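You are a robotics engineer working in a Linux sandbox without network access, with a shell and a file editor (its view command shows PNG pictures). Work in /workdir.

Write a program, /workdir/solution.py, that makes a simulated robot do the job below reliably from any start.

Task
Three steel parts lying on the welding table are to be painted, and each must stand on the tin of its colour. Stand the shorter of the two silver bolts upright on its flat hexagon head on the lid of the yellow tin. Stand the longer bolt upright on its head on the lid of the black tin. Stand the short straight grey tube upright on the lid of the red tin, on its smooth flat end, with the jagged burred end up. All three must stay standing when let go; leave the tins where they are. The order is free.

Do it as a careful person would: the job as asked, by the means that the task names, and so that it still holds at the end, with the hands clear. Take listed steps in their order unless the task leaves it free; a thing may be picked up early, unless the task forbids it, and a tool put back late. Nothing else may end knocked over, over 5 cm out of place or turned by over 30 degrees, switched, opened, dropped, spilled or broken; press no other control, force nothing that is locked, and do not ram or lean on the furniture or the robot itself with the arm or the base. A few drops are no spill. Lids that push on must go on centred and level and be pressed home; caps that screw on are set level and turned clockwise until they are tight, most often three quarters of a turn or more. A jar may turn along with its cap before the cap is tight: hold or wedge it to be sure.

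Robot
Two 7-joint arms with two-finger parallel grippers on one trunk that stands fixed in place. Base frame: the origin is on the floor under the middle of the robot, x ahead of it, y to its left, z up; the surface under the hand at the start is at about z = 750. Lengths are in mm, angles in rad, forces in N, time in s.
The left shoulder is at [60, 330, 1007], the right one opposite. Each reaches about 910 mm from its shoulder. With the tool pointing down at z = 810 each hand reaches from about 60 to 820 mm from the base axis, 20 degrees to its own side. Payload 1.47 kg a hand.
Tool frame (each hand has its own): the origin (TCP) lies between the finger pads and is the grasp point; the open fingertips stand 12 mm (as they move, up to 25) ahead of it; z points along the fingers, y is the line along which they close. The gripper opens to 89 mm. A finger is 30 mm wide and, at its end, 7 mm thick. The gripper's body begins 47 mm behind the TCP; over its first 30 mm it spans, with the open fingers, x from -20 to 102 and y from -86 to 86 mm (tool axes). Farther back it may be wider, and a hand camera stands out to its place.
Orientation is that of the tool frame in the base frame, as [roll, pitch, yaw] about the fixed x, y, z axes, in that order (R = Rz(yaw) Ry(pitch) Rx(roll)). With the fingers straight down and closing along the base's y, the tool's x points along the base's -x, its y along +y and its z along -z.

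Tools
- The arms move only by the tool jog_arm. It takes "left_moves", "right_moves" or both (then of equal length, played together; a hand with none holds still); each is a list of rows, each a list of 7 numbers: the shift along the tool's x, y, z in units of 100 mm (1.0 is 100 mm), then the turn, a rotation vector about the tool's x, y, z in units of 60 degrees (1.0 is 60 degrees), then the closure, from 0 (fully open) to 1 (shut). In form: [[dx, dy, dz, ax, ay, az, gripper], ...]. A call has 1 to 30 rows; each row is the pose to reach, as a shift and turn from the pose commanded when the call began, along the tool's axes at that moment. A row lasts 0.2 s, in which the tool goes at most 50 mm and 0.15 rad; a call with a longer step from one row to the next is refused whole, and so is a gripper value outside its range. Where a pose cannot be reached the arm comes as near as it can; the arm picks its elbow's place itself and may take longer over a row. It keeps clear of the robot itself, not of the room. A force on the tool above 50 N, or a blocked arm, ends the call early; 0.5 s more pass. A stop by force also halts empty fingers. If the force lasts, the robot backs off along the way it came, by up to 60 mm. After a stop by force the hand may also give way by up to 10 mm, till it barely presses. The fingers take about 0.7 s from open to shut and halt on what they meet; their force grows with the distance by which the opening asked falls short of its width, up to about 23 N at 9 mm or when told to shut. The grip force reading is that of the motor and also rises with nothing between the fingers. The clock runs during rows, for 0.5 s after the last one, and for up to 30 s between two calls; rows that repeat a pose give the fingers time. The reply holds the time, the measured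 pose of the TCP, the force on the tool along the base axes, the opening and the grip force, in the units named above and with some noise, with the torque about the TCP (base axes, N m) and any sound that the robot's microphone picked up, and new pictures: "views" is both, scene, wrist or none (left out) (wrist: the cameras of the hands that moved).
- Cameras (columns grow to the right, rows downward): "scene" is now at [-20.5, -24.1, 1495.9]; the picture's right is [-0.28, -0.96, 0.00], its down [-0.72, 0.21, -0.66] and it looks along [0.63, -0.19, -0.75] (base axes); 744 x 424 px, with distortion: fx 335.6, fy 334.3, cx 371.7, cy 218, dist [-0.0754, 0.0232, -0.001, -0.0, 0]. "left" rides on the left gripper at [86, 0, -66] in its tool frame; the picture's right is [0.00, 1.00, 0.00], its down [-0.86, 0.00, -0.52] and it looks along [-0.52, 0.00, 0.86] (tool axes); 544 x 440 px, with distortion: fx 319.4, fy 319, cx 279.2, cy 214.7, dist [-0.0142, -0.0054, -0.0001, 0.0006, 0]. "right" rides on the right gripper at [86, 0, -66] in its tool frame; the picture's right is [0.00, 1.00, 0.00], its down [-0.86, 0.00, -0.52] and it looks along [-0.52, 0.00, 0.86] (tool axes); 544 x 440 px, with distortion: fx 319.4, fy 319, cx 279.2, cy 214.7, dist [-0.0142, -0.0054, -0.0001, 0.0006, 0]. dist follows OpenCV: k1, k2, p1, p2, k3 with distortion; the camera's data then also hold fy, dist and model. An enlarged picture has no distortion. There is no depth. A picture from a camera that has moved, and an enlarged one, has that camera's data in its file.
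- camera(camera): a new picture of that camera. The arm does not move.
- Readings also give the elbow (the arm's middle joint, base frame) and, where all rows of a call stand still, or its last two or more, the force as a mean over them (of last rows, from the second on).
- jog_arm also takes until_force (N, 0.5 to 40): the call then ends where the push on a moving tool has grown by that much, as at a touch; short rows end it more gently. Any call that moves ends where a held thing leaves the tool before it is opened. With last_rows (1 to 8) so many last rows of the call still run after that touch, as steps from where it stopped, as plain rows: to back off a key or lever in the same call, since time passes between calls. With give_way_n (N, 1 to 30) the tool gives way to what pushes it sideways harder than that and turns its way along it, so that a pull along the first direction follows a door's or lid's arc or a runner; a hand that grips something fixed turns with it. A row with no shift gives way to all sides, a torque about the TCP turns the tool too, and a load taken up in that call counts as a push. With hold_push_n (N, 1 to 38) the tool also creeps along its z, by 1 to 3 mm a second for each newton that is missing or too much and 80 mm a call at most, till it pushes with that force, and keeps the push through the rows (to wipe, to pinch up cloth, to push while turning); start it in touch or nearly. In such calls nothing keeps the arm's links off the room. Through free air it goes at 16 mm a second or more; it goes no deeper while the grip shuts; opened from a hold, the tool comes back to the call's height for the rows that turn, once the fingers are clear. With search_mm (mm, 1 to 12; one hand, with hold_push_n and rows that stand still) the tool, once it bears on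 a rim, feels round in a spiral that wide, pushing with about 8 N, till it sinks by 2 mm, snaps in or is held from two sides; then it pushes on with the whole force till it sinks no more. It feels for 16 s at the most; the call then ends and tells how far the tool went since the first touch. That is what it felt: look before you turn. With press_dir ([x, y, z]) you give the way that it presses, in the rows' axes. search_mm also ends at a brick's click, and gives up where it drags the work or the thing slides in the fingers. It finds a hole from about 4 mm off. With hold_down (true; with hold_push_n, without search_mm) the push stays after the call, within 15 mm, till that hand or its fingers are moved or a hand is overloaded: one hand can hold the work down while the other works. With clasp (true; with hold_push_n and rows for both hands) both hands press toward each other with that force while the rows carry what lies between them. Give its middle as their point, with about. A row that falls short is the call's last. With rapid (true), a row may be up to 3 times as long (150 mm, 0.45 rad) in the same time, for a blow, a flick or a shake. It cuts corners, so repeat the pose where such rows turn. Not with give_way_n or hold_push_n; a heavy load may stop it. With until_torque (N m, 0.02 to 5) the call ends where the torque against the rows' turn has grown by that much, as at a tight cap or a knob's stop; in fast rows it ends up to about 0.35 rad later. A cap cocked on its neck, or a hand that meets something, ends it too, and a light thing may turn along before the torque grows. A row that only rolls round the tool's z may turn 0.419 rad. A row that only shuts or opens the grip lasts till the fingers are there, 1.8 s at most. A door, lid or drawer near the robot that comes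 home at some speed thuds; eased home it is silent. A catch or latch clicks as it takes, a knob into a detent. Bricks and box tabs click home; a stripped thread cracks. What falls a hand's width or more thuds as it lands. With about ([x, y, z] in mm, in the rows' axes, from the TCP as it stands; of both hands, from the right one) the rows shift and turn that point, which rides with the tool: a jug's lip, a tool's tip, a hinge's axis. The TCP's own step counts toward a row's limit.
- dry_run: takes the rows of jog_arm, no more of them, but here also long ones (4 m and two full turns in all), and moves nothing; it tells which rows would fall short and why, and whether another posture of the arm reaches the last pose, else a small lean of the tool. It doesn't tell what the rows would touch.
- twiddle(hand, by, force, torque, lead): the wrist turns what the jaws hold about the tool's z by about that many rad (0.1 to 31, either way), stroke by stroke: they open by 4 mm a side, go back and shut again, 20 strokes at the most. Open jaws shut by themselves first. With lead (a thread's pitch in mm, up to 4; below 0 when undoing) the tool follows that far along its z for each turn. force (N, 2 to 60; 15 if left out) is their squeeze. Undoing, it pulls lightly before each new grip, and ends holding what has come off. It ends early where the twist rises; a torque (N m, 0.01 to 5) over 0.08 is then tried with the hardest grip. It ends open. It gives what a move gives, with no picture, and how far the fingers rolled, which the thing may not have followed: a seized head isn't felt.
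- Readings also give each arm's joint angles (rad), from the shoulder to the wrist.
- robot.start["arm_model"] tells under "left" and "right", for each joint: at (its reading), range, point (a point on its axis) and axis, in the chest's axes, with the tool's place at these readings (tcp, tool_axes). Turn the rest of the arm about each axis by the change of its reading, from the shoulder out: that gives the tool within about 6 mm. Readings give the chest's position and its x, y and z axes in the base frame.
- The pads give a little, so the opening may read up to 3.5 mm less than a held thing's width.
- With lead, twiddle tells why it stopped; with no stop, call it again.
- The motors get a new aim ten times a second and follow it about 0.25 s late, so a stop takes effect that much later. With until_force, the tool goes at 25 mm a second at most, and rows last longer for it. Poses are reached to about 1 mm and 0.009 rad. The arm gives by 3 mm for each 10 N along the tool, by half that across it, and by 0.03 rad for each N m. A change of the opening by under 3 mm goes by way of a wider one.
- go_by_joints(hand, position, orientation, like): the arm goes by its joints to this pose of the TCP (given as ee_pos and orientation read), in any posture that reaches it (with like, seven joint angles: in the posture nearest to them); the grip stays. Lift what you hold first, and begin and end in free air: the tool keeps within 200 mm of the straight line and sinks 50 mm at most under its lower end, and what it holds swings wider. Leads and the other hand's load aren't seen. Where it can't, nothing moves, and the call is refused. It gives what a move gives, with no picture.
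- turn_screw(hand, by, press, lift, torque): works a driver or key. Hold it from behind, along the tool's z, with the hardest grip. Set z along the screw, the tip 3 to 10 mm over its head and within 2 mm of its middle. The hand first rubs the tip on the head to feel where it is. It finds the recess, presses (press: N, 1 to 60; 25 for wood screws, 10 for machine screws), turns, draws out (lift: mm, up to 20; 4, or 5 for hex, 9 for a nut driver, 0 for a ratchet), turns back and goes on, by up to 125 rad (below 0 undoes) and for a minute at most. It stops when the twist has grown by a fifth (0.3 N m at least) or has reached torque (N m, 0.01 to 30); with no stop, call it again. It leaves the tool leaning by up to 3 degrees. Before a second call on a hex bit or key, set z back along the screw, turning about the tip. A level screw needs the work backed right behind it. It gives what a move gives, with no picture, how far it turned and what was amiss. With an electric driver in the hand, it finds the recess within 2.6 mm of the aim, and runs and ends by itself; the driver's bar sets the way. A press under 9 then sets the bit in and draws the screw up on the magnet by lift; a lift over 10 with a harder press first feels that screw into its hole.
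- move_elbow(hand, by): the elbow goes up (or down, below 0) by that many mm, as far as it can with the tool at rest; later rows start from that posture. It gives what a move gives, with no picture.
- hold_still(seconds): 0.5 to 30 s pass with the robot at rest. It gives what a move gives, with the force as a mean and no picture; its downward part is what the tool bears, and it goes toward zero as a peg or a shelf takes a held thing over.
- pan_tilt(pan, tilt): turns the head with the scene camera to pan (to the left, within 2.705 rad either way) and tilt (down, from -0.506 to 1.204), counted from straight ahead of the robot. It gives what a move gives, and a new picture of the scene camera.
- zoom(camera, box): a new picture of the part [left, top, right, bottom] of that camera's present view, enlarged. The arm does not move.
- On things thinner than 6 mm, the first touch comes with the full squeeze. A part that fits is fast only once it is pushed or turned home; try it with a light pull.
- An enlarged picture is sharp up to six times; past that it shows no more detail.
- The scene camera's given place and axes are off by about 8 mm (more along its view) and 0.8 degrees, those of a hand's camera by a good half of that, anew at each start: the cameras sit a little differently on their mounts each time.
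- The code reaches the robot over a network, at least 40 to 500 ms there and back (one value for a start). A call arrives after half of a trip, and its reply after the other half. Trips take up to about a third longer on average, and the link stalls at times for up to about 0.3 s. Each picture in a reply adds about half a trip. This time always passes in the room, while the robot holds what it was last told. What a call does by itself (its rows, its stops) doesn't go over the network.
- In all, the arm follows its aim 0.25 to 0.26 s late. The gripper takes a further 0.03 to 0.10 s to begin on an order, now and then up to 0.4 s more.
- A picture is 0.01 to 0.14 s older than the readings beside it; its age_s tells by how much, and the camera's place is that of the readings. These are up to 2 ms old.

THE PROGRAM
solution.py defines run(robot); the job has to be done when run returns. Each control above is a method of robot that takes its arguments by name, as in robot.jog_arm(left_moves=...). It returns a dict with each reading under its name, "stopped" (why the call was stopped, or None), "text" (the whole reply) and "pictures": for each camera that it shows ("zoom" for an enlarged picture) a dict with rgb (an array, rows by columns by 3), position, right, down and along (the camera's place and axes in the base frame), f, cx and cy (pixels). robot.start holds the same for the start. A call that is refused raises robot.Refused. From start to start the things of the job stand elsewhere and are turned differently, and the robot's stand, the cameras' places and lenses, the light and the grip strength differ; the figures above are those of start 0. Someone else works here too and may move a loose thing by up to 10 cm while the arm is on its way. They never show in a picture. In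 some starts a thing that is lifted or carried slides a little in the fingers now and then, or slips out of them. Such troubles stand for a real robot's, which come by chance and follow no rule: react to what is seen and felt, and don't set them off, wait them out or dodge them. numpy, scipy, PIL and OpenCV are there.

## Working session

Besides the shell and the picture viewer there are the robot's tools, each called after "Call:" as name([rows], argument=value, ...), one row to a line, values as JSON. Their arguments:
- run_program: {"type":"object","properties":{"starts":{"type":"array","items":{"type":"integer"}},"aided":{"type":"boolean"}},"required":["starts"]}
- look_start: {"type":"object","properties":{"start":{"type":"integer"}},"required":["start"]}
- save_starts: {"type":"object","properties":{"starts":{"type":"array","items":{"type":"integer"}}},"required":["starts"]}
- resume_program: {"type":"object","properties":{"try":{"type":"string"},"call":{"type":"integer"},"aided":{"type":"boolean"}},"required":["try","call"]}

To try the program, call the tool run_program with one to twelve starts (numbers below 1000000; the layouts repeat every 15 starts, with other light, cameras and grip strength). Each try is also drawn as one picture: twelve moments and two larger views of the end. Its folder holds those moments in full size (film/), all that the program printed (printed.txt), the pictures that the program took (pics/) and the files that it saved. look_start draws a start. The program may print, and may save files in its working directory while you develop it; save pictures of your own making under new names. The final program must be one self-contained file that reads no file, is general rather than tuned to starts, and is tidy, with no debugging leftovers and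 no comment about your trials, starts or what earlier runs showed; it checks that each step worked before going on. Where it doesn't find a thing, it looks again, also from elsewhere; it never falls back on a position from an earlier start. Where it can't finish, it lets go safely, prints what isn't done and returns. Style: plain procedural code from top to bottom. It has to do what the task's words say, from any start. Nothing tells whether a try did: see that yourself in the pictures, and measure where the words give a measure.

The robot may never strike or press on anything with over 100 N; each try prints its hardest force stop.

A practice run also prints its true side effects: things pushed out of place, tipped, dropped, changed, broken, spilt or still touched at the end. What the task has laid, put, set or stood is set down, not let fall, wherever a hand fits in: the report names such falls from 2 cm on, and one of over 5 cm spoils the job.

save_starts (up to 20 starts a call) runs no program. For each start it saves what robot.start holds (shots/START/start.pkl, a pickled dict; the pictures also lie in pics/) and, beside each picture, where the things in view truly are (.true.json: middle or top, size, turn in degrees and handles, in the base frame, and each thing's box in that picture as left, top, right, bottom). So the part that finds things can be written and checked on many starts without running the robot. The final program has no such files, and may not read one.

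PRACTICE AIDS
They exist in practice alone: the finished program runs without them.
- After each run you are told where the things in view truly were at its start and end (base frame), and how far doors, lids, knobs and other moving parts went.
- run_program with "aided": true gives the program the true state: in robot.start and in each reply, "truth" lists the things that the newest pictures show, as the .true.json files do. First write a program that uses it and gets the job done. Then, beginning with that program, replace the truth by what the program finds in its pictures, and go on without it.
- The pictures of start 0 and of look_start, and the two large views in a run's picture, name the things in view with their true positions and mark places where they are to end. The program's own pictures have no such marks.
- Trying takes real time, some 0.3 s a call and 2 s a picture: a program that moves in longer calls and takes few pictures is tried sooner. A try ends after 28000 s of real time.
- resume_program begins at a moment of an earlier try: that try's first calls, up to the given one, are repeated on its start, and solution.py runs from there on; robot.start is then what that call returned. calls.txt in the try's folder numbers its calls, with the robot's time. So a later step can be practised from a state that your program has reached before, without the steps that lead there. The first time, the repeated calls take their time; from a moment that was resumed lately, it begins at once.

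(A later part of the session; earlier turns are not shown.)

```bash
cd /workdir; for s in 62 63 66 71 73 76; do echo start $s; grep -E '==|LOST|INJECT|FAILED' runs/018_start$s/log.txt | cut -c1-110 | sed 's/== PLAN//; s/cost [0-9.]*//; s/  */ /g' ; done; grep 'black tin' runs/018_start63/log.txt | awk '{print $1,$3,$(NF-6),$(NF-5)}' | tr '\n' ';'
```

```text
start 62
 47.3 short bolt right lay lean 0 w14 [ 553 -138] 0 -> [ 553 -138] -40
 81.4 short bolt right STAND lean 44 w14 [ 553 -138] -40 -> [847 -88] up lid
 109.7 INJECT near short bolt
 111.2 LOST short bolt [749. -78. 934.]
 122.8 == DRAG short bolt right [768 -33] 79 [-33.46 -37.16 -0. ] -11.507567234567292
 159.0 short bolt right lay lean -20 w22 [736 -74] 80 -> [ 613 -138] 119
 199.4 short bolt right STAND lean 44 w14 [ 613 -138] 119 -> [847 -88] up lid
 240.3 long bolt right lay lean 0 w14 [559 1] 0 -> [559 -59] -40
 278.8 long bolt right STAND lean 44 w14 [559 -59] -40 -> [703 32] up lid
 304.9 INJECT near long bolt
 306.5 LOST long bolt [656. -16. 936.]
 319.8 long bolt right lay lean -20 w14 [649 -59] 49 -> [559 -59] 100
 356.8 long bolt left STAND lean 44 w14 [559 -59] 100 -> [703 32] up lid
 399.8 tube left STAND lean 38 w34 [465 178] 179 -> [656 315] up lid
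 428.8 INJECT near tube
 430.4 LOST tube [656. 253. 958.]
 446.9 tube left lay lean 0 w34 [689 136] -82 -> [559 61] -120
 490.7 tube left STAND lean 44 w34 [559 61] -120 -> [656 315] up lid
start 63
 49.9 long bolt left lay lean -20 w14 [561 -49] 0 -> [501 -49] 80
 90.5 long bolt left STAND lean 44 w14 [501 -49] 80 -> [870 99] up lid
 118.1 INJECT near long bolt
 119.8 LOST long bolt [799. 104. 934.]
 138.5 == DRAG long bolt left [833 12] -65 [-45.68 20.34 -0. ] -10.22393945919555
 190.1 long bolt left lay lean -36 w14 [786 33] -65 -> [501 -49] -140
 233.7 long bolt left STAND lean 44 w14 [501 -49] -140 -> [858 152] up lid
 282.6 short bolt right lay lean 0 w14 [ 554 -190] 0 -> [ 554 -190] -40
 320.2 short bolt right STAND lean 44 w14 [ 554 -190] -40 -> [666 -69] up lid
 351.1 INJECT near short bolt
 352.8 LOST short bolt [592. -10. 933.]
 368.2 short bolt right STAND lean 49 w14 [601 -28] up -> [666 -69] up lid
 402.0 tube right STAND lean 44 w34 [466 128] -179 -> [615 162] up lid
 432.3 INJECT near tube
 434.0 LOST tube [574. 194. 959.]
 450.0 tube left STAND lean 44 w34 [560 213] up -> [615 162] up lid
start 66
 74.2 long bolt left lay lean 0 w14 [562 -51] 0 -> [502 -51] -59
 100.8 LOST long bolt [571. -49. 818.]
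 118.0 long bolt left lay lean 0 w14 [557 -43] 10 -> [502 -51] -59
 164.8 long bolt right STAND lean 44 w14 [499 -44] -61 -> [839 -59] up lid
 189.3 LOST long bolt [504. -54. 940.]
 208.8 long bolt right STAND lean 44 w14 [519 -71] -70 -> [839 -59] up lid
 236.3 INJECT near long bolt
 238.1 LOST long bolt [747. -35. 935.]
 255.8 long bolt right STAND lean 49 w14 [768 -36] up -> [839 -59] up lid
 289.5 short bolt right lay lean -20 w14 [ 554 -192] -1 -> [ 494 -132] -40
 318.7 LOST short bolt [ 501. -139. 819.]
 337.4 short bolt right lay lean 0 w14 [ 528 -135] -38 -> [ 494 -132] -40
 361.2 LOST short bolt [ 531. -140. 818.]
 378.6 short bolt right lay lean 0 w14 [ 551 -125] -47 -> [ 502 -111] -59
 402.5 LOST short bolt [ 557. -132. 818.]
 421.0 short bolt right lay lean -20 w14 [ 573 -137] -20 -> [ 494 -132] -40
 469.3 short bolt right STAND lean 44 w14 [ 494 -132] -40 -> [ 697 -152] up lid
 497.8 INJECT near short bolt
 499.6 LOST short bolt [686. -58. 933.]
 521.8 short bolt left lay lean -20 w14 [ 541 -137] 23 -> [ 502 -111] 59
 564.5 short bolt left STAND lean 44 w14 [ 502 -111] 59 -> [ 697 -152] up lid
 613.2 tube left STAND lean 44 w34 [465 130] -179 -> [663 387] up lid
 650.7 INJECT near tube
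 652.5 LOST tube [612. 359. 958.]
 672.1 tube left STAND lean 44 w34 [512 253] -137 -> [663 387] up lid
 701.6 LOST tube [576. 361. 938.]
 724.7 tube left STAND lean 44 w34 [596 194] 127 -> [663 387] up lid
start 71
 44.6 short bolt right STAND lean 31 w14 [503 -90] 0 -> [ 808 -125] up lid
 54.6 TAKE FAILED
 67.6 short bolt right lay lean -20 w14 [600 -68] -1 -> [563 -90] -59
 101.2 short bolt right STAND lean 44 w14 [563 -90] -59 -> [ 808 -125] up lid
 126.0 INJECT near short bolt
 127.5 LOST short bolt [753. -83. 930.]
 140.5 short bolt right lay lean -20 w14 [653 -90] 25 -> [563 -90] 100
 178.0 short bolt right STAND lean 44 w14 [563 -90] 100 -> [ 808 -125] up lid
 216.4 long bolt left STAND lean 31 w14 [512 50] 1 -> [733 0] up lid
 242.8 INJECT near long bolt
 244.3 LOST long bolt [714. 41. 935.]
 260.3 long bolt left lay lean 49 w14 [729 55] up -> [572 -10] -120
 295.6 long bolt left STAND lean 44 w14 [572 -10] -120 -> [733 0] up lid
 335.7 tube right STAND lean 44 w34 [414 230] 179 -> [640 186] up lid
 363.8 INJECT near tube
 365.3 LOST tube [560. 174. 959.]
 382.1 tube left STAND lean 44 w34 [588 276] 67 -> [640 186] up lid
start 73
 50.5 short bolt right lay lean 0 w14 [ 505 -190] 0 -> [ 445 -130] -59
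 84.0 short bolt right STAND lean 44 w14 [ 445 -130] -59 -> [ 792 -121] up lid
 105.7 LOST short bolt [ 453. -146. 900.]
 118.5 short bolt left STAND lean 31 w14 [ 468 -113] 76 -> [ 792 -121] up lid
 148.4 INJECT near short bolt
 149.9 LOST short bolt [ 709. -121. 930.]
 161.6 short bolt right lay lean 20 w14 [ 723 -138] up -> [ 505 -190] -100
 192.7 LOST short bolt [ 502. -205. 791.]
 204.7 short bolt right STAND lean 44 w14 [ 476 -200] -102 -> [ 792 -121] up lid
 226.6 LOST short bolt [ 472. -220. 900.]
 239.2 short bolt right STAND lean 44 w14 [ 424 -208] -79 -> [ 792 -121] up lid
 276.3 tube right STAND lean 44 w34 [415 128] -179 -> [748 85] up lid
 306.6 INJECT near tube
 308.2 LOST tube [752. 128. 959.]
 326.0 tube left STAND lean 44 w34 [751 191] 84 -> [748 85] up lid
 366.3 long bolt right STAND lean 31 w14 [512 -51] 0 -> [ 642 -187] up lid
 395.0 INJECT near long bolt
 396.8 LOST long bolt [ 586. -143. 934.]
 411.9 long bolt right STAND lean 44 w14 [ 559 -195] -142 -> [ 642 -187] up lid
start 76
 57.7 long bolt right STAND lean 31 w14 [462 0] 0 -> [845 -50] up lid
 79.1 TAKE FAILED
 89.4 long bolt left lay lean 0 w14 [538 -4] 2 -> [462 0] -19
 117.5 LOST long bolt [468. -4. 817.]
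 132.8 long bolt right STAND lean 31 w14 [486 -10] 2 -> [845 -50] up lid
 162.0 INJECT near long bolt
 163.8 LOST long bolt [781. 16. 933.]
 183.1 long bolt left STAND lean 31 w14 [745 -7] -152 -> [845 -50] up lid
 228.5 short bolt right STAND lean 31 w14 [ 452 -139] 0 -> [ 676 -150] up lid
 259.3 INJECT near short bolt
 261.1 LOST short bolt [630. -62. 932.]
 277.7 short bolt left STAND lean 49 w14 [637 -80] up -> [ 676 -150] up lid
 309.1 tube right STAND lean 44 w34 [365 179] -179 -> [545 192] up lid
 340.1 LOST tube [396. 150. 908.]
 360.5 tube left lay lean 0 w34 [403 253] 142 -> [403 253] 100
 400.3 tube left STAND lean 44 w34 [403 253] 100 -> [545 192] up lid
 429.6 LOST tube [395. 260. 822.]
 449.6 tube left STAND lean 44 w34 [477 272] 96 -> [545 192] up lid
 478.4 INJECT near tube
 480.2 LOST tube [479. 156. 959.]
 500.8 tube left STAND lean 44 w34 [487 167] up -> [545 192] up lid
12.3 search_head [868 100;12.3 search_head [868 100;12.3 search_head [868 100;17.1 inspect [868 100;90.5 is_still_there [868 100;123.9 is_still_there [868 100;169.7 is_still_there [858 150;175.4 inspect [858 150;233.7 is_still_there [858 150;267.7 refit16 [858 150;282.6 is_still_there [858 150;320.2 is_still_there [858 150;356.9 is_still_there [858 150;402.0 is_still_there [858 150;437.8 is_still_there [858 150;484.0 is_still_there [858 150;
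```

```bash
cd /workdir; for s in 65 70; do echo start $s; grep -E '==|LOST|INJECT|FAILED' runs/018_start$s/log.txt | cut -c1-110 | sed 's/== PLAN//; s/  */ /g' | head -20; grep -m2 -B9 'FAILED' runs/018_start$s/log.txt | cut -c1-230; done
```

```text
start 65
 52.8 short bolt right lay lean 0 w14 cost 1.0 [ 555 -140] 0 -> [ 555 -140] -40
 91.1 short bolt right STAND lean 44 w14 cost 0.0 [ 555 -140] -40 -> [ 789 -133] up lid
 123.2 INJECT near short bolt
 125.0 LOST short bolt [746. -67. 933.]
 140.1 short bolt left lay lean 49 w14 cost 10.3 [762 -81] up -> [615 -80] -160
 177.9 short bolt right STAND lean 44 w14 cost 0.0 [615 -80] -160 -> [ 789 -133] up lid
 224.1 tube right STAND lean 44 w34 cost 0.6 [464 180] 179 -> [748 146] up lid
 259.2 INJECT near tube
 261.2 LOST tube [674. 150. 959.]
 287.9 tube left lay lean -20 w34 cost 4.5 [793 383] -17 -> [464 180] -140
 307.4 TAKE FAILED
 341.4 tube left lay lean -20 w34 cost 4.7 [792 369] -21 -> [464 180] -140
 360.4 TAKE FAILED
 395.0 tube left lay lean -50 w34 cost 10.5 [794 384] -18 -> [464 180] -100
 419.5 TAKE FAILED
 453.9 tube left lay lean -20 w34 cost 10.6 [787 366] -14 -> [464 180] -140
 475.9 TAKE FAILED
 515.5 tube left lay lean -20 w34 cost 10.3 [793 373] -24 -> [464 180] -140
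 539.1 TAKE FAILED
 571.1 tube left lay lean -20 w34 cost 10.6 [795 383] -18 -> [464 180] -140
 287.9 == PLAN tube left lay lean -20 w34 cost 4.5 [793 383] -17 -> [464 180] -140
 293.1    . l fingers [380.2, 428.5, 1070.1]  gap 48.3 0.0 F [0.0, 0.3, 0.1] q [-0.3  -0.49 -0.    2.21 -0.    1.42  1.1 ]  
 293.1 route 95 [1070.  910.]
 296.0    . l swing 0.01 [797.2, 381.8, 909.4] miss 0.8 0.003 gap 48.3 0.0 F [0.0, 0.5, -0.5] q [-0.1   0.78  0.    1.18  0.18  0.87  2.64]  
 300.5    . l jog 15 [795.4, 382.3, 839.2] miss 1.7 0.002 gap 48.3 0.1 F [0.8, -0.4, -0.7] q [-0.1   0.85  0.    1.26  0.2   0.71  2.6 ]  
 300.5 #55 refit18 left tube 0.32 [812 397] -22; 0.31 [762 394] -22  TRUE [675 162 805] yaw -173 tilt 0
 302.9    . l jog 5 [808.1, 375.6, 822.5] miss 0.9 0.007 gap 48.3 0.0 F [0.7, -0.2, 0.4] q [-0.12  0.93  0.03  1.17  0.21  0.73  2.53]  
 305.7    . l jog 9 [808.2, 376.1, 791.0] miss 9.0 0.003 gap 48.8 0.1 F [-0.5, 0.1, 0.4] q [-0.11  0.99  0.03  1.17  0.22  0.69  2.52] stopped in row 9 (left hand): the force on the tool changed by as much as was asked; the comman
 307.4    . l jog 5 [807.8, 375.6, 855.3] miss 0.9 0.001 gap 48.4 0.1 F [0.5, -0.1, -0.2] q [-0.1   0.89  0.01  1.15  0.21  0.8   2.54]  
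 307.4 TAKE FAILED
--
 341.4 == PLAN tube left lay lean -20 w34 cost 4.7 [792 369] -21 -> [464 180] -140
 346.9    . l fingers [379.8, 429.2, 1070.2]  gap 48.3 0.1 F [-0.7, -0.3, -0.3] q [-0.3  -0.49 -0.    2.21  0.    1.43  1.1 ]  
 346.9 route 95 [1070.  910.]
 349.8    . l swing 0.01 [795.2, 367.8, 910.6] miss 0.6 0.004 gap 48.3 0.1 F [-0.7, 0.2, 0.9] q [-0.09  0.77  0.01  1.19  0.2   0.87 -0.56]  
 353.6    . l jog 15 [795.2, 368.2, 837.2] miss 1.0 0.006 gap 48.3 0.1 F [-0.8, -0.3, -0.4] q [-0.09  0.86  0.02  1.26  0.2   0.72 -0.59]  
 353.6 #68 refit18 left tube 0.44 [799 381] -25; 0.43 [799 381] -25  TRUE [675 162 805] yaw -173 tilt 0
 355.9    . l jog 5 [790.5, 382.9, 822.8] miss 0.4 0.005 gap 48.3 0.0 F [0.0, 0.0, -0.9] q [-0.1   0.86  0.    1.31  0.22  0.67 -0.55]  
 358.6    . l jog 9 [790.9, 383.4, 790.7] miss 8.7 0.005 gap 48.6 0.2 F [-0.3, -0.7, 1.0] q [-0.11  0.91  0.01  1.31  0.22  0.61 -0.56] stopped in row 9 (left hand): the force on the tool changed by as much as was asked; the comma
 360.4    . l jog 5 [790.1, 383.0, 856.0] miss 0.9 0.003 gap 48.3 0.1 F [0.1, 0.0, 0.1] q [-0.1   0.8  -0.    1.3   0.21  0.73 -0.53]  
 360.4 TAKE FAILED
start 70
 50.1 tube right STAND lean 44 w34 cost 0.6 [365 179] -179 -> [785 59] up lid
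 79.2 LOST tube [532. 132. 949.]
 103.6 tube left lay lean 0 w34 cost 2.0 [695 382] -17 -> [695 382] -100
 119.7 TAKE FAILED
 146.3 tube left lay lean 0 w34 cost 1.9 [696 383] -18 -> [696 383] -100
 162.7 TAKE FAILED
 191.4 tube left lay lean 0 w34 cost 2.1 [695 356] -11 -> [695 356] -100
 209.1 TAKE FAILED
 237.2 tube left lay lean 0 w34 cost 1.9 [694 368] -19 -> [694 368] -100
 254.0 TAKE FAILED
 282.1 tube left lay lean -20 w34 cost 2.3 [694 369] -20 -> [694 369] -100
 300.1 TAKE FAILED
 328.3 tube left lay lean -50 w34 cost 6.5 [690 370] -20 -> [690 370] -80
 349.4 TAKE FAILED
 385.8 short bolt right STAND lean 38 w14 cost 1.9 [ 453 -138] 0 -> [ 687 -131] up lid
 421.9 INJECT near short bolt
 423.5 LOST short bolt [620. -70. 931.]
 455.0 tube left lay lean -36 w34 cost 12.3 [925 198] 22 -> [425 179] -140
 481.8 TAKE FAILED
 516.0 tube left lay lean -36 w34 cost 12.3 [926 200] 20 -> [425 179] -140
 103.6 == PLAN tube left lay lean 0 w34 cost 2.0 [695 382] -17 -> [695 382] -100
 107.5    . l fingers [380.5, 429.4, 1069.8]  gap 47.6 0.0 F [0.3, 0.0, 0.0] q [-0.3  -0.48 -0.    2.2  -0.    1.43 -1.35]  
 107.5 route 95 [1070.  910.]
 109.6    . l swing 0.01 [701.8, 379.5, 910.1] miss 0.9 0.006 gap 47.6 0.1 F [-0.1, 0.4, 0.3] q [-0.08  0.66 -0.    1.28  0.01  1.21 -0.39]  
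 113.5    . l jog 16 [702.3, 380.7, 833.8] miss 0.8 0.006 gap 47.6 0.0 F [-0.2, 0.1, 0.1] q [-0.07  0.73 -0.01  1.38  0.    1.03 -0.39]  
 113.5 #24 refit18 left tube 0.41 [699 370] -20; 0.35 [680 378] -20  TRUE [350 407 767] yaw -150 tilt 90
 115.4    . l jog 4 [705.6, 368.5, 820.0] miss 0.8 0.004 gap 47.6 0.1 F [0.4, -0.1, -0.3] q [-0.07  0.76  0.01  1.37 -0.    1.01 -0.42]  
 118.0    . l jog 9 [705.7, 368.0, 789.1] miss 10.7 0.009 gap 47.6 0.1 F [-0.2, -0.8, 1.1] q [-0.06  0.8   0.    1.4  -0.01  0.94 -0.41] stopped in row 9 (left hand): the force on the tool changed by as much as was asked; the comm
 119.7    . l jog 5 [705.2, 369.1, 853.2] miss 1.5 0.003 gap 47.6 0.0 F [-0.9, -0.8, -0.4] q [-0.06  0.71  0.01  1.36 -0.01  1.06 -0.41]  
 119.7 TAKE FAILED
--
 146.3 == PLAN tube left lay lean 0 w34 cost 1.9 [696 383] -18 -> [696 383] -100
 150.4    . l fingers [380.6, 428.9, 1069.9]  gap 47.6 0.0 F [-0.8, 0.5, 0.0] q [-0.3  -0.49 -0.    2.21  0.    1.42 -1.35]  
 150.4 route 95 [1070.  910.]
 152.6    . l swing 0.01 [702.7, 380.4, 909.6] miss 0.4 0.005 gap 47.6 0.1 F [0.2, -0.9, -0.1] q [-0.07  0.66 -0.01  1.28  0.    1.2  -0.41]  
 156.6    . l jog 16 [702.4, 380.4, 835.0] miss 0.6 0.004 gap 47.6 0.0 F [-0.2, -0.6, 0.8] q [-0.07  0.73 -0.01  1.38  0.01  1.04 -0.41]  
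 156.6 #37 refit18 left tube 0.38 [707 379] -22; 0.34 [709 367] -20  TRUE [350 407 767] yaw -150 tilt 90
 158.4    . l jog 4 [714.0, 375.6, 819.5] miss 0.8 0.008 gap 47.6 0.0 F [0.0, 0.0, 0.3] q [-0.07  0.8   0.    1.31  0.    1.04 -0.46]  
 160.9    . l jog 9 [713.0, 376.0, 787.4] miss 9.0 0.008 gap 48.0 0.0 F [0.0, 0.0, 1.0] q [-0.07  0.83  0.    1.34 -0.    0.96 -0.46] stopped in row 9 (left hand): the force on the tool changed by as much as was asked; the command
 162.7    . l jog 5 [713.7, 376.3, 851.6] miss 1.1 0.002 gap 47.8 0.1 F [-0.5, -0.2, -0.2] q [-0.07  0.75  0.    1.3  -0.01  1.09 -0.46]  
 162.7 TAKE FAILED
```

```bash
cd /workdir; ls; ls dev runs | head -150; wc -l dev/*.py
```

```text
dev
old
pics
runs
shots
solution.py
start0
dev:
a_head.py
aided.py
b_motion.py
bad5.txt
bad6.txt
base.py
build.py
c_vision.py
common.py
d_plan.py
e_look.py
f_main.py
inject.py
mont.py
show.py
stats.py
t_cal.py
t_cases.py
t_drag.py
t_drag2.py
t_fam.py
t_fam2.py
t_fing.py
t_fit.py
t_lid.py
t_mc.py
t_mc2.py
t_mc3.py
t_more.py
t_plan.py
t_push.py
t_real.py
t_reg.py
t_skew.py
t_slips.py
t_up.py
t_wide.py
x_drag.py
z_dev.py

runs:
002_start0
003_start0
004_start12
004_start3
004_start4
004_start9
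005_start0
005_start12
005_start9
006_start0
006_start1
006_start12
006_start2
006_start3
006_start5
006_start6
006_start9
007_start34
007_start37
007_start38
007_start40
007_start41
007_start43
007_start44
008_start45
008_start46
008_start47
008_start48
008_start50
008_start51
008_start55
008_start56
009_start49
009_start52
009_start53
009_start54
009_start57
009_start58
009_start59
009_start61
010_start54
011_start0
011_start14
011_start2
011_start7
012_start59
013_start49
014_start49
015_start49
016_start49
017_start57
018_start62
018_start63
018_start65
018_start66
018_start70
018_start71
018_start73
018_start76
   260 dev/a_head.py
   136 dev/aided.py
   150 dev/b_motion.py
    23 dev/base.py
     9 dev/build.py
   350 dev/c_vision.py
    21 dev/common.py
   158 dev/d_plan.py
   209 dev/e_look.py
   194 dev/f_main.py
    23 dev/inject.py
    14 dev/mont.py
    10 dev/show.py
    17 dev/stats.py
    16 dev/t_cal.py
    20 dev/t_cases.py
    14 dev/t_drag.py
    15 dev/t_drag2.py
    34 dev/t_fam.py
    15 dev/t_fam2.py
    21 dev/t_fing.py
    11 dev/t_fit.py
    13 dev/t_lid.py
    18 dev/t_mc.py
     9 dev/t_mc2.py
    14 dev/t_mc3.py
    22 dev/t_more.py
    36 dev/t_plan.py
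    16 dev/t_push.py
    14 dev/t_real.py
    11 dev/t_reg.py
    18 dev/t_skew.py
    10 dev/t_slips.py
    11 dev/t_up.py
     5 dev/t_wide.py
    32 dev/x_drag.py
    51 dev/z_dev.py
  2000 total
```

```bash
cd /workdir; cat dev/a_head.py dev/b_motion.py
```

```text
"""Stand two bolts and a tube upright on the lids of their paint tins."""
import itertools
from collections import Counter

import cv2
import numpy as np
from scipy.spatial.transform import Rotation

HANDS = ("left", "right")
UP = np.array([0.0, 0.0, 1.0])
DEG = np.pi / 180

TABLE_Z = 750.0
TIN_RADIUS = 43.0
TIN_HEIGHT = 100.0
LID_Z = TABLE_Z + TIN_HEIGHT
HEAD_HEIGHT = 9.0
THREAD_TURNS = 10
FULL_GAP = 89.0
FINGER_HALF_WIDTH = 15.0
FINGER_THICKNESS = 7.0
CAMERA_PLACE = np.array([86.0, 0.0, -66.0])
CAMERA_TILT = 31.2 * DEG
MIDDLE_OF_REACH = np.array([580.0, 0.0])

TINS = ("yellow tin", "black tin", "red tin")

# A thing's own frame has its origin in the middle of the face it is to stand on, z along
# its axis, and x upward while it lies. rest: height of that origin while it lies; dip: how
# far its axis then slopes down; holds: places along the axis where it can be gripped, each
# with its width there, the first being the one for standing it up.
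PARTS = {
    "short bolt": dict(tin="yellow tin", length=49.0, radius=12.0, rest=10.9, dip=5 * DEG,
                       holds=[(35.5, 14.0), (4.5, 22.5), (45.0, 14.0)]),
    "long bolt": dict(tin="black tin", length=64.0, radius=12.0, rest=10.9, dip=4 * DEG,
                      holds=[(38.5, 14.0), (4.5, 22.5), (60.0, 14.0)]),
    "tube": dict(tin="red tin", length=110.0, radius=18.0, rest=17.0, dip=0.0,
                 holds=[(62.0, 34.0), (28.0, 34.0), (96.0, 34.0), (10.0, 34.0)]),
}

# Qualities of an outline's fit: it confirms a known pose, is worth a closer look, counts as
# a sighting, or needs no second look.
AS_EXPECTED, LIKELY, SURE, PLAIN = 0.23, 0.27, 0.42, 0.54
ATTEMPTS_PER_PART = 24


# ---------------------------------------------------------------- geometry

def unit(v):
    return v / np.maximum(np.linalg.norm(v, axis=-1, keepdims=True), 1e-9)


def grid(*axes):
    """All combinations of the given values, one to a row."""
    return np.stack(np.meshgrid(*axes, indexing="ij"), -1).reshape(-1, len(axes))


def make_pose(position, yaw=0.0, pitch=0.0):
    """4 x 4 poses, turned by pitch about y and then by yaw about z; arguments may be stacked."""
    position = np.asarray(position, float)
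    yaw, pitch, _ = np.broadcast_arrays(yaw, pitch, position[..., 0])
    cy, sy, cp, sp = np.cos(yaw), np.sin(yaw), np.cos(pitch), np.sin(pitch)
    pose = np.zeros(yaw.shape + (4, 4))
    pose[..., :3, 0] = np.stack([cy * cp, sy * cp, -sp], -1)
    pose[..., :2, 1] = np.stack([-sy, cy], -1)
    pose[..., :3, 2] = np.stack([cy * sp, sy * sp, cp], -1)
    pose[..., :3, 3] = position
    pose[..., 3, 3] = 1.0
    return pose


def shifted(pose, by):
    pose = pose.copy()
    pose[..., :3, 3] += by
    return pose


def apply(pose, points):
    """Points of a pose's own frame in the outer frame."""
    return points @ np.swapaxes(pose[..., :3, :3], -1, -2) + pose[..., None, :3, 3]


def lying_pose(name, middle, heading, floor=TABLE_Z):
    """Pose of a part that lies with its middle over a point and its top end toward heading."""
    part = PARTS[name]
    middle = np.asarray(middle, float)
    height = np.full(middle.shape[:-1] + (1,), floor + part["rest"])
    pose = make_pose(np.concatenate([middle, height], -1), heading, np.pi / 2 + part["dip"])
    pose[..., :2, 3] -= pose[..., :2, 2] * part["length"] / 2
    return pose @ make_pose([0, 0, 0], np.pi)


def middle_of(name, pose):
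    length = TIN_HEIGHT if name in TINS else PARTS[name]["length"]
    return pose[:3, 3] + pose[:3, 2] * length / 2


def heading_of(pose):
    return np.arctan2(pose[1, 2], pose[0, 2])


def is_upright(pose):
    return pose[2, 2] > 0.9


def floor_of(pose):
    return LID_Z if pose[2, 3] > LID_Z - 20 else TABLE_Z


def mismatch(name, pose, other):
    """How far apart two poses of a thing put its foot or its middle."""
    return np.linalg.norm([pose[:3, 3] - other[:3, 3], middle_of(name, pose) - middle_of(name, other)], axis=1).max()


def fingertip_reach(gap):
    """How far the fingertips stand ahead of the TCP; they swing forward on 55 mm links."""
    return np.sqrt(55.0 ** 2 - (gap / 2 - 9.0) ** 2) - 30.0


def side_grip(name, hold, lean, room, flipped=False, tilt=0.0):
    """A grip across a part: the tool's pose in the part's frame, the width held and the opening.

    The fingers lean toward the part's foot and tilt round its axis, and their lowest corner just
    clears the surface on which it lies. The hand camera is on the foot's side, unless flipped.
    """
    place, width = hold
    height = PARTS[name]["rest"] - (place + 5) * np.tan(PARTS[name]["dip"])
    depth = height / np.cos(tilt) - ((width + room) / 2 + FINGER_THICKNESS) * abs(np.tan(tilt))
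    tip = [FINGER_HALF_WIDTH * abs(np.sin(lean)) - depth, 0.0, place - FINGER_HALF_WIDTH * np.sin(lean)]
    pose = (make_pose([0, 0, 0], tilt) @ make_pose(tip, np.pi, np.pi / 2 + lean)
            @ make_pose([0, 0, -fingertip_reach(width)], np.pi * flipped))
    return dict(pose=pose, width=width, opening=width + room)


def end_grip(name, lean, flipped):
    """Like side_grip, but on the two ends of a bolt, with the fingers leaning to one side of it."""
    length = PARTS[name]["length"]
    depth = PARTS[name]["rest"] - (length + 7) * np.tan(PARTS[name]["dip"])
    tip = [FINGER_HALF_WIDTH * abs(np.sin(lean)) - depth, -FINGER_HALF_WIDTH * np.sin(lean), length / 2]
    roll = np.pi / 2 + np.pi * flipped
    pose = make_pose(tip, np.pi + lean, np.pi / 2) @ make_pose([0, 0, -fingertip_reach(length)], roll)
    return dict(pose=pose, width=length, opening=length + 14)


# ---------------------------------------------------------------- arm model

def read_arm(start, hand):
    """The arm's joint axes and tool pose in the base frame, at the start's joint readings."""
    model = start["arm_model"][hand]
    chest = np.eye(4)
    chest[:3, :3], chest[:3, 3] = np.transpose(start["chest axes"]), start["chest position"]
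    tool = np.eye(4)
    tool[:3, :3], tool[:3, 3] = np.transpose(model["tool_axes"]), model["tcp"]
    return dict(at=np.array(model["at"]), limits=np.array(model["range"]).T, tool=chest @ tool,
                points=apply(chest, np.array(model["point"])),
                axes=unit(np.array(model["axis"]) @ chest[:3, :3].T))


def forward(arm, joints):
    """Tool poses, joint points and joint axes for rows of joint angles."""
    chain = np.tile(np.eye(4), (len(joints), 1, 1))
    step = chain.copy()
    points, axes = [], []
    for point, axis, angles in zip(arm["points"], arm["axes"], (joints - arm["at"]).T):
        points.append(chain[:, :3, :3] @ point + chain[:, :3, 3])
        axes.append(chain[:, :3, :3] @ axis)
        step[:, :3, :3] = Rotation.from_rotvec(angles[:, None] * axis).as_matrix()
        step[:, :3, 3] = point - step[:, :3, :3] @ point
        chain = chain @ step
    return chain @ arm["tool"], np.stack(points, 1), np.stack(axes, 1)


def settle(arm, goals, joints, free_roll=False):
    """Damped least squares toward the goals, with the elbow up and the joints off their limits."""
    low, high = arm["limits"] + [[0.12], [-0.12]]
    if free_roll:
        low[6], high[6] = -20.0, 20.0
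    for turn in range(24):
        tool, points, axes = forward(arm, joints)
        twist = Rotation.from_matrix(goals[:, :3, :3] @ tool[:, :3, :3].transpose(0, 2, 1))
        error = np.c_[(goals[:, :3, 3] - tool[:, :3, 3]) / 300, twist.as_rotvec()]
        columns = np.concatenate([np.cross(axes, tool[:, None, :3, 3] - points) / 300, axes], 2)
        jacobian = columns.transpose(0, 2, 1)
        columns = columns * np.where((low < joints) & (joints < high), 1.0, 0.02)[..., None]
        wish = 0.5 * (np.clip(joints, low + 0.2, high - 0.2) - joints)
        wish[:, 2] -= 0.3 * joints[:, 2]
        wish *= turn < 19
        rest = error[..., None] - jacobian @ wish[..., None]
        step = wish + (columns @ np.linalg.solve(jacobian @ columns + 0.002 * np.eye(6), rest))[..., 0]
        step /= np.maximum(1.0, np.abs(step).max(1, keepdims=True) / 0.4)
        joints = np.clip(joints + step, low, high)
    return joints, np.linalg.norm(error, axis=1) < 0.006


def inverse(arm, goals, seeds=None):
    """Joint angles for stacked tool poses, and whether each is reached short of full stretch."""
    if seeds is None:
        seeds = np.tile(arm["at"] * [1, 0, 0, 0.75, 0, 1, 0], (len(goals), 1))
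        wrists = goals[:, :3, 3] - 200 * goals[:, :3, 2] - arm["points"][0]
        now = forward(arm, seeds)[0][:, :3, 3] - arm["points"][0]
        swing = np.arctan2(wrists[:, 1], wrists[:, 0]) - np.arctan2(now[:, 1], now[:, 0])
        seeds[:, 0] += swing * arm["axes"][0, 2]
        tool, _, axes = forward(arm, seeds)
        have, want = tool[:, :3, 1], goals[:, :3, 1]
        seeds[:, 6] = np.arctan2((np.cross(have, want) * axes[:, 6]).sum(1), (have * want).sum(1))
        seeds = settle(arm, goals, seeds, free_roll=True)[0]
        seeds[:, 6] = (seeds[:, 6] + np.pi) % (2 * np.pi) - np.pi
    joints, reached = settle(arm, goals, seeds)
    points = forward(arm, joints)[1]
    links = np.linalg.norm(np.diff(arm["points"][[0, 3, 5]], axis=0), axis=1).sum()
    return joints, reached & (np.linalg.norm(points[:, 5] - points[:, 0], axis=1) < links - 8)


def hand_spheres(gap):
    """Spheres (x, y, z, radius) in the tool frame that cover the hand; the fingers come first."""
    tip, y = fingertip_reach(gap), gap / 2
    half = np.array([[-8, y + 3, tip - 7, 9], [8, y + 3, tip - 7, 9], [0, y + 4, tip - 24, 16],
                     [0, y + 9, tip - 45, 18], [0, y + 18, tip - 65, 21], [0, y / 2 + 45, -70, 22],
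                     [0, 25, -72, 32], [0, 20, -105, 40]])
    middle = [[0, 0, -145, 46], [0, 0, -190, 48], [0, 0, -240, 52], [88, 0, -74, 25], [62, 0, -105, 16]]
    return np.vstack([np.stack([half, half * [1, -1, 1, 1]], 1).reshape(-1, 4), middle])


def part_spheres(name):
    part = PARTS[name]
    heights = np.linspace(part["radius"] / 2, part["length"] - part["radius"] / 2, 4)
    return np.c_[heights[:, None] * UP, np.full(4, part["radius"] + 2)]


def obstacles(world, without=None):
    """Upright cylinders (x, y, radius, top) round the robot's shoulders and neck, the tins and the parts."""
    shoulders = np.array([arm["points"][0] for arm in world["arms"].values()])
    posts = [[x, y, 100.0, z + 80] for x, y, z in shoulders] + [[-60.0, 0.0, 60.0, 1600.0]]
    for name, pose in world["poses"].items():
        if name in TINS and name != without:
            posts.append([*pose[:2, 3], TIN_RADIUS, LID_Z])
        elif name != without:
            spheres = part_spheres(name)
            for (x, y, z), radius in zip(apply(pose, spheres[:, :3]), spheres[:, 3]):
                posts.append([x, y, radius + 12 * is_upright(pose), z + radius])
    return np.array(posts)


def gap_to_posts(centres, radii, posts):
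    """Least distance from each row of spheres to the upright cylinders."""
    aside = np.linalg.norm(centres[..., None, :2] - posts[:, :2], axis=-1) - posts[:, 2]
    above = centres[..., None, 2] - posts[:, 3]
    distance = np.hypot(np.maximum(aside, 0), np.maximum(above, 0)) - radii[:, None]
    return distance.min((-1, -2), initial=500.0)


def clearance(tools, points, gap, posts):
    """Least distance from hand and forearm to the cylinders and, the fingers apart, to the table."""
    spheres = hand_spheres(gap)
    shares = np.linspace(0, 1, 7)[:, None]
    forearm = points[:, None, 5] * (1 - shares) + points[:, None, 3] * shares
    centres = np.concatenate([apply(tools, spheres[:, :3]), forearm], 1)
    radii = np.r_[spheres[:, 3], np.linspace(55, 75, 7)]
    over_table = (centres[:, 10:, 2] - radii[10:]).min(1) - TABLE_Z
    return np.minimum(gap_to_posts(centres, radii, posts), over_table)


# ---------------------------------------------------------------- moving

def tool_pose(world, hand):
    pose = np.eye(4)
    pose[:3, :3] = Rotation.from_euler("xyz", world["reply"][hand + "_orientation"]).as_matrix()
    pose[:3, 3] = world["reply"][hand + "_ee_pos"]
    return pose


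def joints_now(world, hand):
    return np.array(world["reply"][hand + "_joint angles"])


def finger_gap(world, hand):
    return world["reply"][hand + "_finger_gap"]


def is_at(world, hand, goal):
    miss = np.linalg.inv(tool_pose(world, hand)) @ goal
    return np.linalg.norm(miss[:3, 3]) < 5 and Rotation.from_matrix(miss[:3, :3]).magnitude() < 0.06


def follow(world, hand, poses, **options):
    """Take the tool through stacked poses, one to a row. True if nothing stopped the move."""
    for first in range(0, len(poses), 24):
        changes = np.linalg.inv(tool_pose(world, hand)) @ poses[first:first + 24]
        turns = Rotation.from_matrix(changes[:, :3, :3]).as_rotvec()
        rows = np.c_[changes[:, :3, 3] / 100, turns / (60 * DEG), np.full(len(turns), world["closure"][hand])]
        try:
            world["reply"] = world["robot"].jog_arm(**{hand + "_moves": rows.tolist()}, **options)
        except world["robot"].Refused:
            say("JOG REFUSED")  # DEV
            return False
        log(world, hand, "jog %d" % len(rows), poses[first:first + 24][-1])  # DEV
        if world["reply"]["stopped"]:
            return False
    return True


def jog(world, hand, goal, step=25.0, **options):
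    """Go straight to a pose, by step mm a row. True if nothing stopped the move."""
    start = tool_pose(world, hand)
    turn = Rotation.from_matrix(goal[:3, :3] @ start[:3, :3].T).as_rotvec()
    count = 2 + int(max(np.linalg.norm(goal[:3, 3] - start[:3, 3]) / step, np.linalg.norm(turn) / 0.12))
    poses = np.linspace(start, goal, count)
    poses[:, :3, :3] = Rotation.from_rotvec(np.linspace(0, turn, count)).as_matrix() @ start[:3, :3]
    return follow(world, hand, poses[1:], **options)


def nudge(world, hand, by, step=15.0, **options):
    return jog(world, hand, shifted(tool_pose(world, hand), by), step, **options)


def touch_down(world, hand, depth):
    """Sink slowly by up to depth mm. True if the move ended early, as at a touch."""
    return not nudge(world, hand, -depth * UP, step=0.8, until_force=3.0)


def set_fingers(world, hand, *gaps):
    """Take the fingers through the given openings, with the tool at rest."""
    rows = [[0.0] * 6 + [float(np.clip(1 - gap / FULL_GAP, 0, 1))] for gap in gaps]
    if rows[-1][6] != world["closure"][hand]:
        world["closure"][hand] = rows[-1][6]
        world["reply"] = world["robot"].jog_arm(**{hand + "_moves": rows + rows[-1:]})
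        log(world, hand, "fingers")  # DEV


def plan_route(world, hand, goal, like, load, steady):
    """The lowest clear way across, from over the tool to over the goal, as tool poses and joint angles.

    The joints turn evenly on the way; if steady, the tool is also kept from sagging.
    """
    arm, posts = world["arms"][hand], obstacles(world)
    ladders = []
    for end, joints in ((tool_pose(world, hand), joints_now(world, hand)),
                        (goal, inverse(arm, goal[None], like[None])[0][0])):
        rungs = np.array([shifted(end, height * UP) for height in range(20, 300, 20)])
        raised, reached = inverse(arm, rungs, np.tile(joints, (len(rungs), 1)))
        ladders.append([(end, joints), *zip(rungs[reached], raised[reached])])
    best, best_room = None, 0.0
    pairs = sorted(itertools.product(*ladders), key=lambda pair: sum((rung[2, 3] - TABLE_Z) ** 4 for rung, _ in pair))
    for (first, first_joints), (last, last_joints) in pairs:
        tools = forward(arm, np.linspace(first_joints, last_joints, 11))[0]
        count = 2 + int(10 * np.linalg.norm(np.diff(tools, axis=0) / [0.17, 0.17, 0.17, 30], axis=(1, 2)).max())
        path = np.linspace(first_joints, last_joints, count)
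        tools, points, _ = forward(arm, path)
        sag = steady * np.maximum(np.linspace(first[2, 3], last[2, 3], count) - tools[:, 2, 3], 0)[:, None] * UP
        tools = np.array([first, *shifted(tools, sag)[1:-1], last])
        room = min(clearance(tools, points + sag[:, None], finger_gap(world, hand), posts).min(),
                   tools[:, 2, 3].min() - TABLE_Z - 35)
        if load is not None:
            centres = apply(tools, load[:, :3])
            room = min(room, gap_to_posts(centres, load[:, 3], posts).min(), centres[..., 2].min() - TABLE_Z - 15)
        if room > best_room + 1:
            best, best_room = (tools, path), room
        if room >= 24:
            break
    say("route", round(best_room), best and best[0][[0, -1], 2, 3].round())  # DEV
    return best


def swing(world, hand, tools, path):
    """Go by the joints along a route; where that is refused, in shorter legs."""
    angles = Rotation.from_matrix(tools[-1, :3, :3]).as_euler("xyz")
    try:
        world["reply"] = world["robot"].go_by_joints(
            hand=hand, position=tools[-1, :3, 3].tolist(), orientation=angles.tolist(), like=path[-1].tolist())
    except world["robot"].Refused:
        say("SWING REFUSED", np.round(path[-1] - path[0], 1))  # DEV
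        half = len(path) // 2
        return (half > 4 and swing(world, hand, tools[:half + 1], path[:half + 1])
                and swing(world, hand, tools[half:], path[half:]))
    log(world, hand, "swing %.2f" % np.abs(path[-1] - joints_now(world, hand)).max(), tools[-1])  # DEV
    return not world["reply"]["stopped"]


def travel(world, hand, goal, like, load=None, steady=False):
    """Take the hand to a pose in free air, in a posture like the given one. load: spheres round what it holds."""
    route = plan_route(world, hand, goal, like, load, steady)
    if route is None:
        return False
    tools, path = route
    world["parked"].discard(hand)
    return ((is_at(world, hand, tools[0]) or jog(world, hand, tools[0]))
            and (follow(world, hand, tools[1:]) if steady else swing(world, hand, tools, path))
            and is_at(world, hand, tools[-1])
            and (is_at(world, hand, goal) or jog(world, hand, goal, step=15.0))
            and is_at(world, hand, goal))


def park(world, hand):
    """Take a hand to its own side, out of the way of the other arm and of the head's view."""
    arm = world["arms"][hand]
    shoulder = arm["points"][0]
    goals = make_pose([shoulder[0] + 320, shoulder[1] * 1.3, LID_Z + 220], np.arange(0, 360, 20) * DEG, np.pi)
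    for _ in range(3):
        if hand in world["parked"]:
            return
        joints, reached = inverse(arm, goals)
        best = np.argmin(np.abs(joints[:, 6] - 0.6 * joints_now(world, hand)[6]) + 100 * ~reached)
        if travel(world, hand, goals[best], joints[best]):
            world["parked"].add(hand)
        else:
            nudge(world, hand, 50 * UP, until_force=8.0)


def make_way_for(world, hand):
    park(world, HANDS[1 - HANDS.index(hand)])
```

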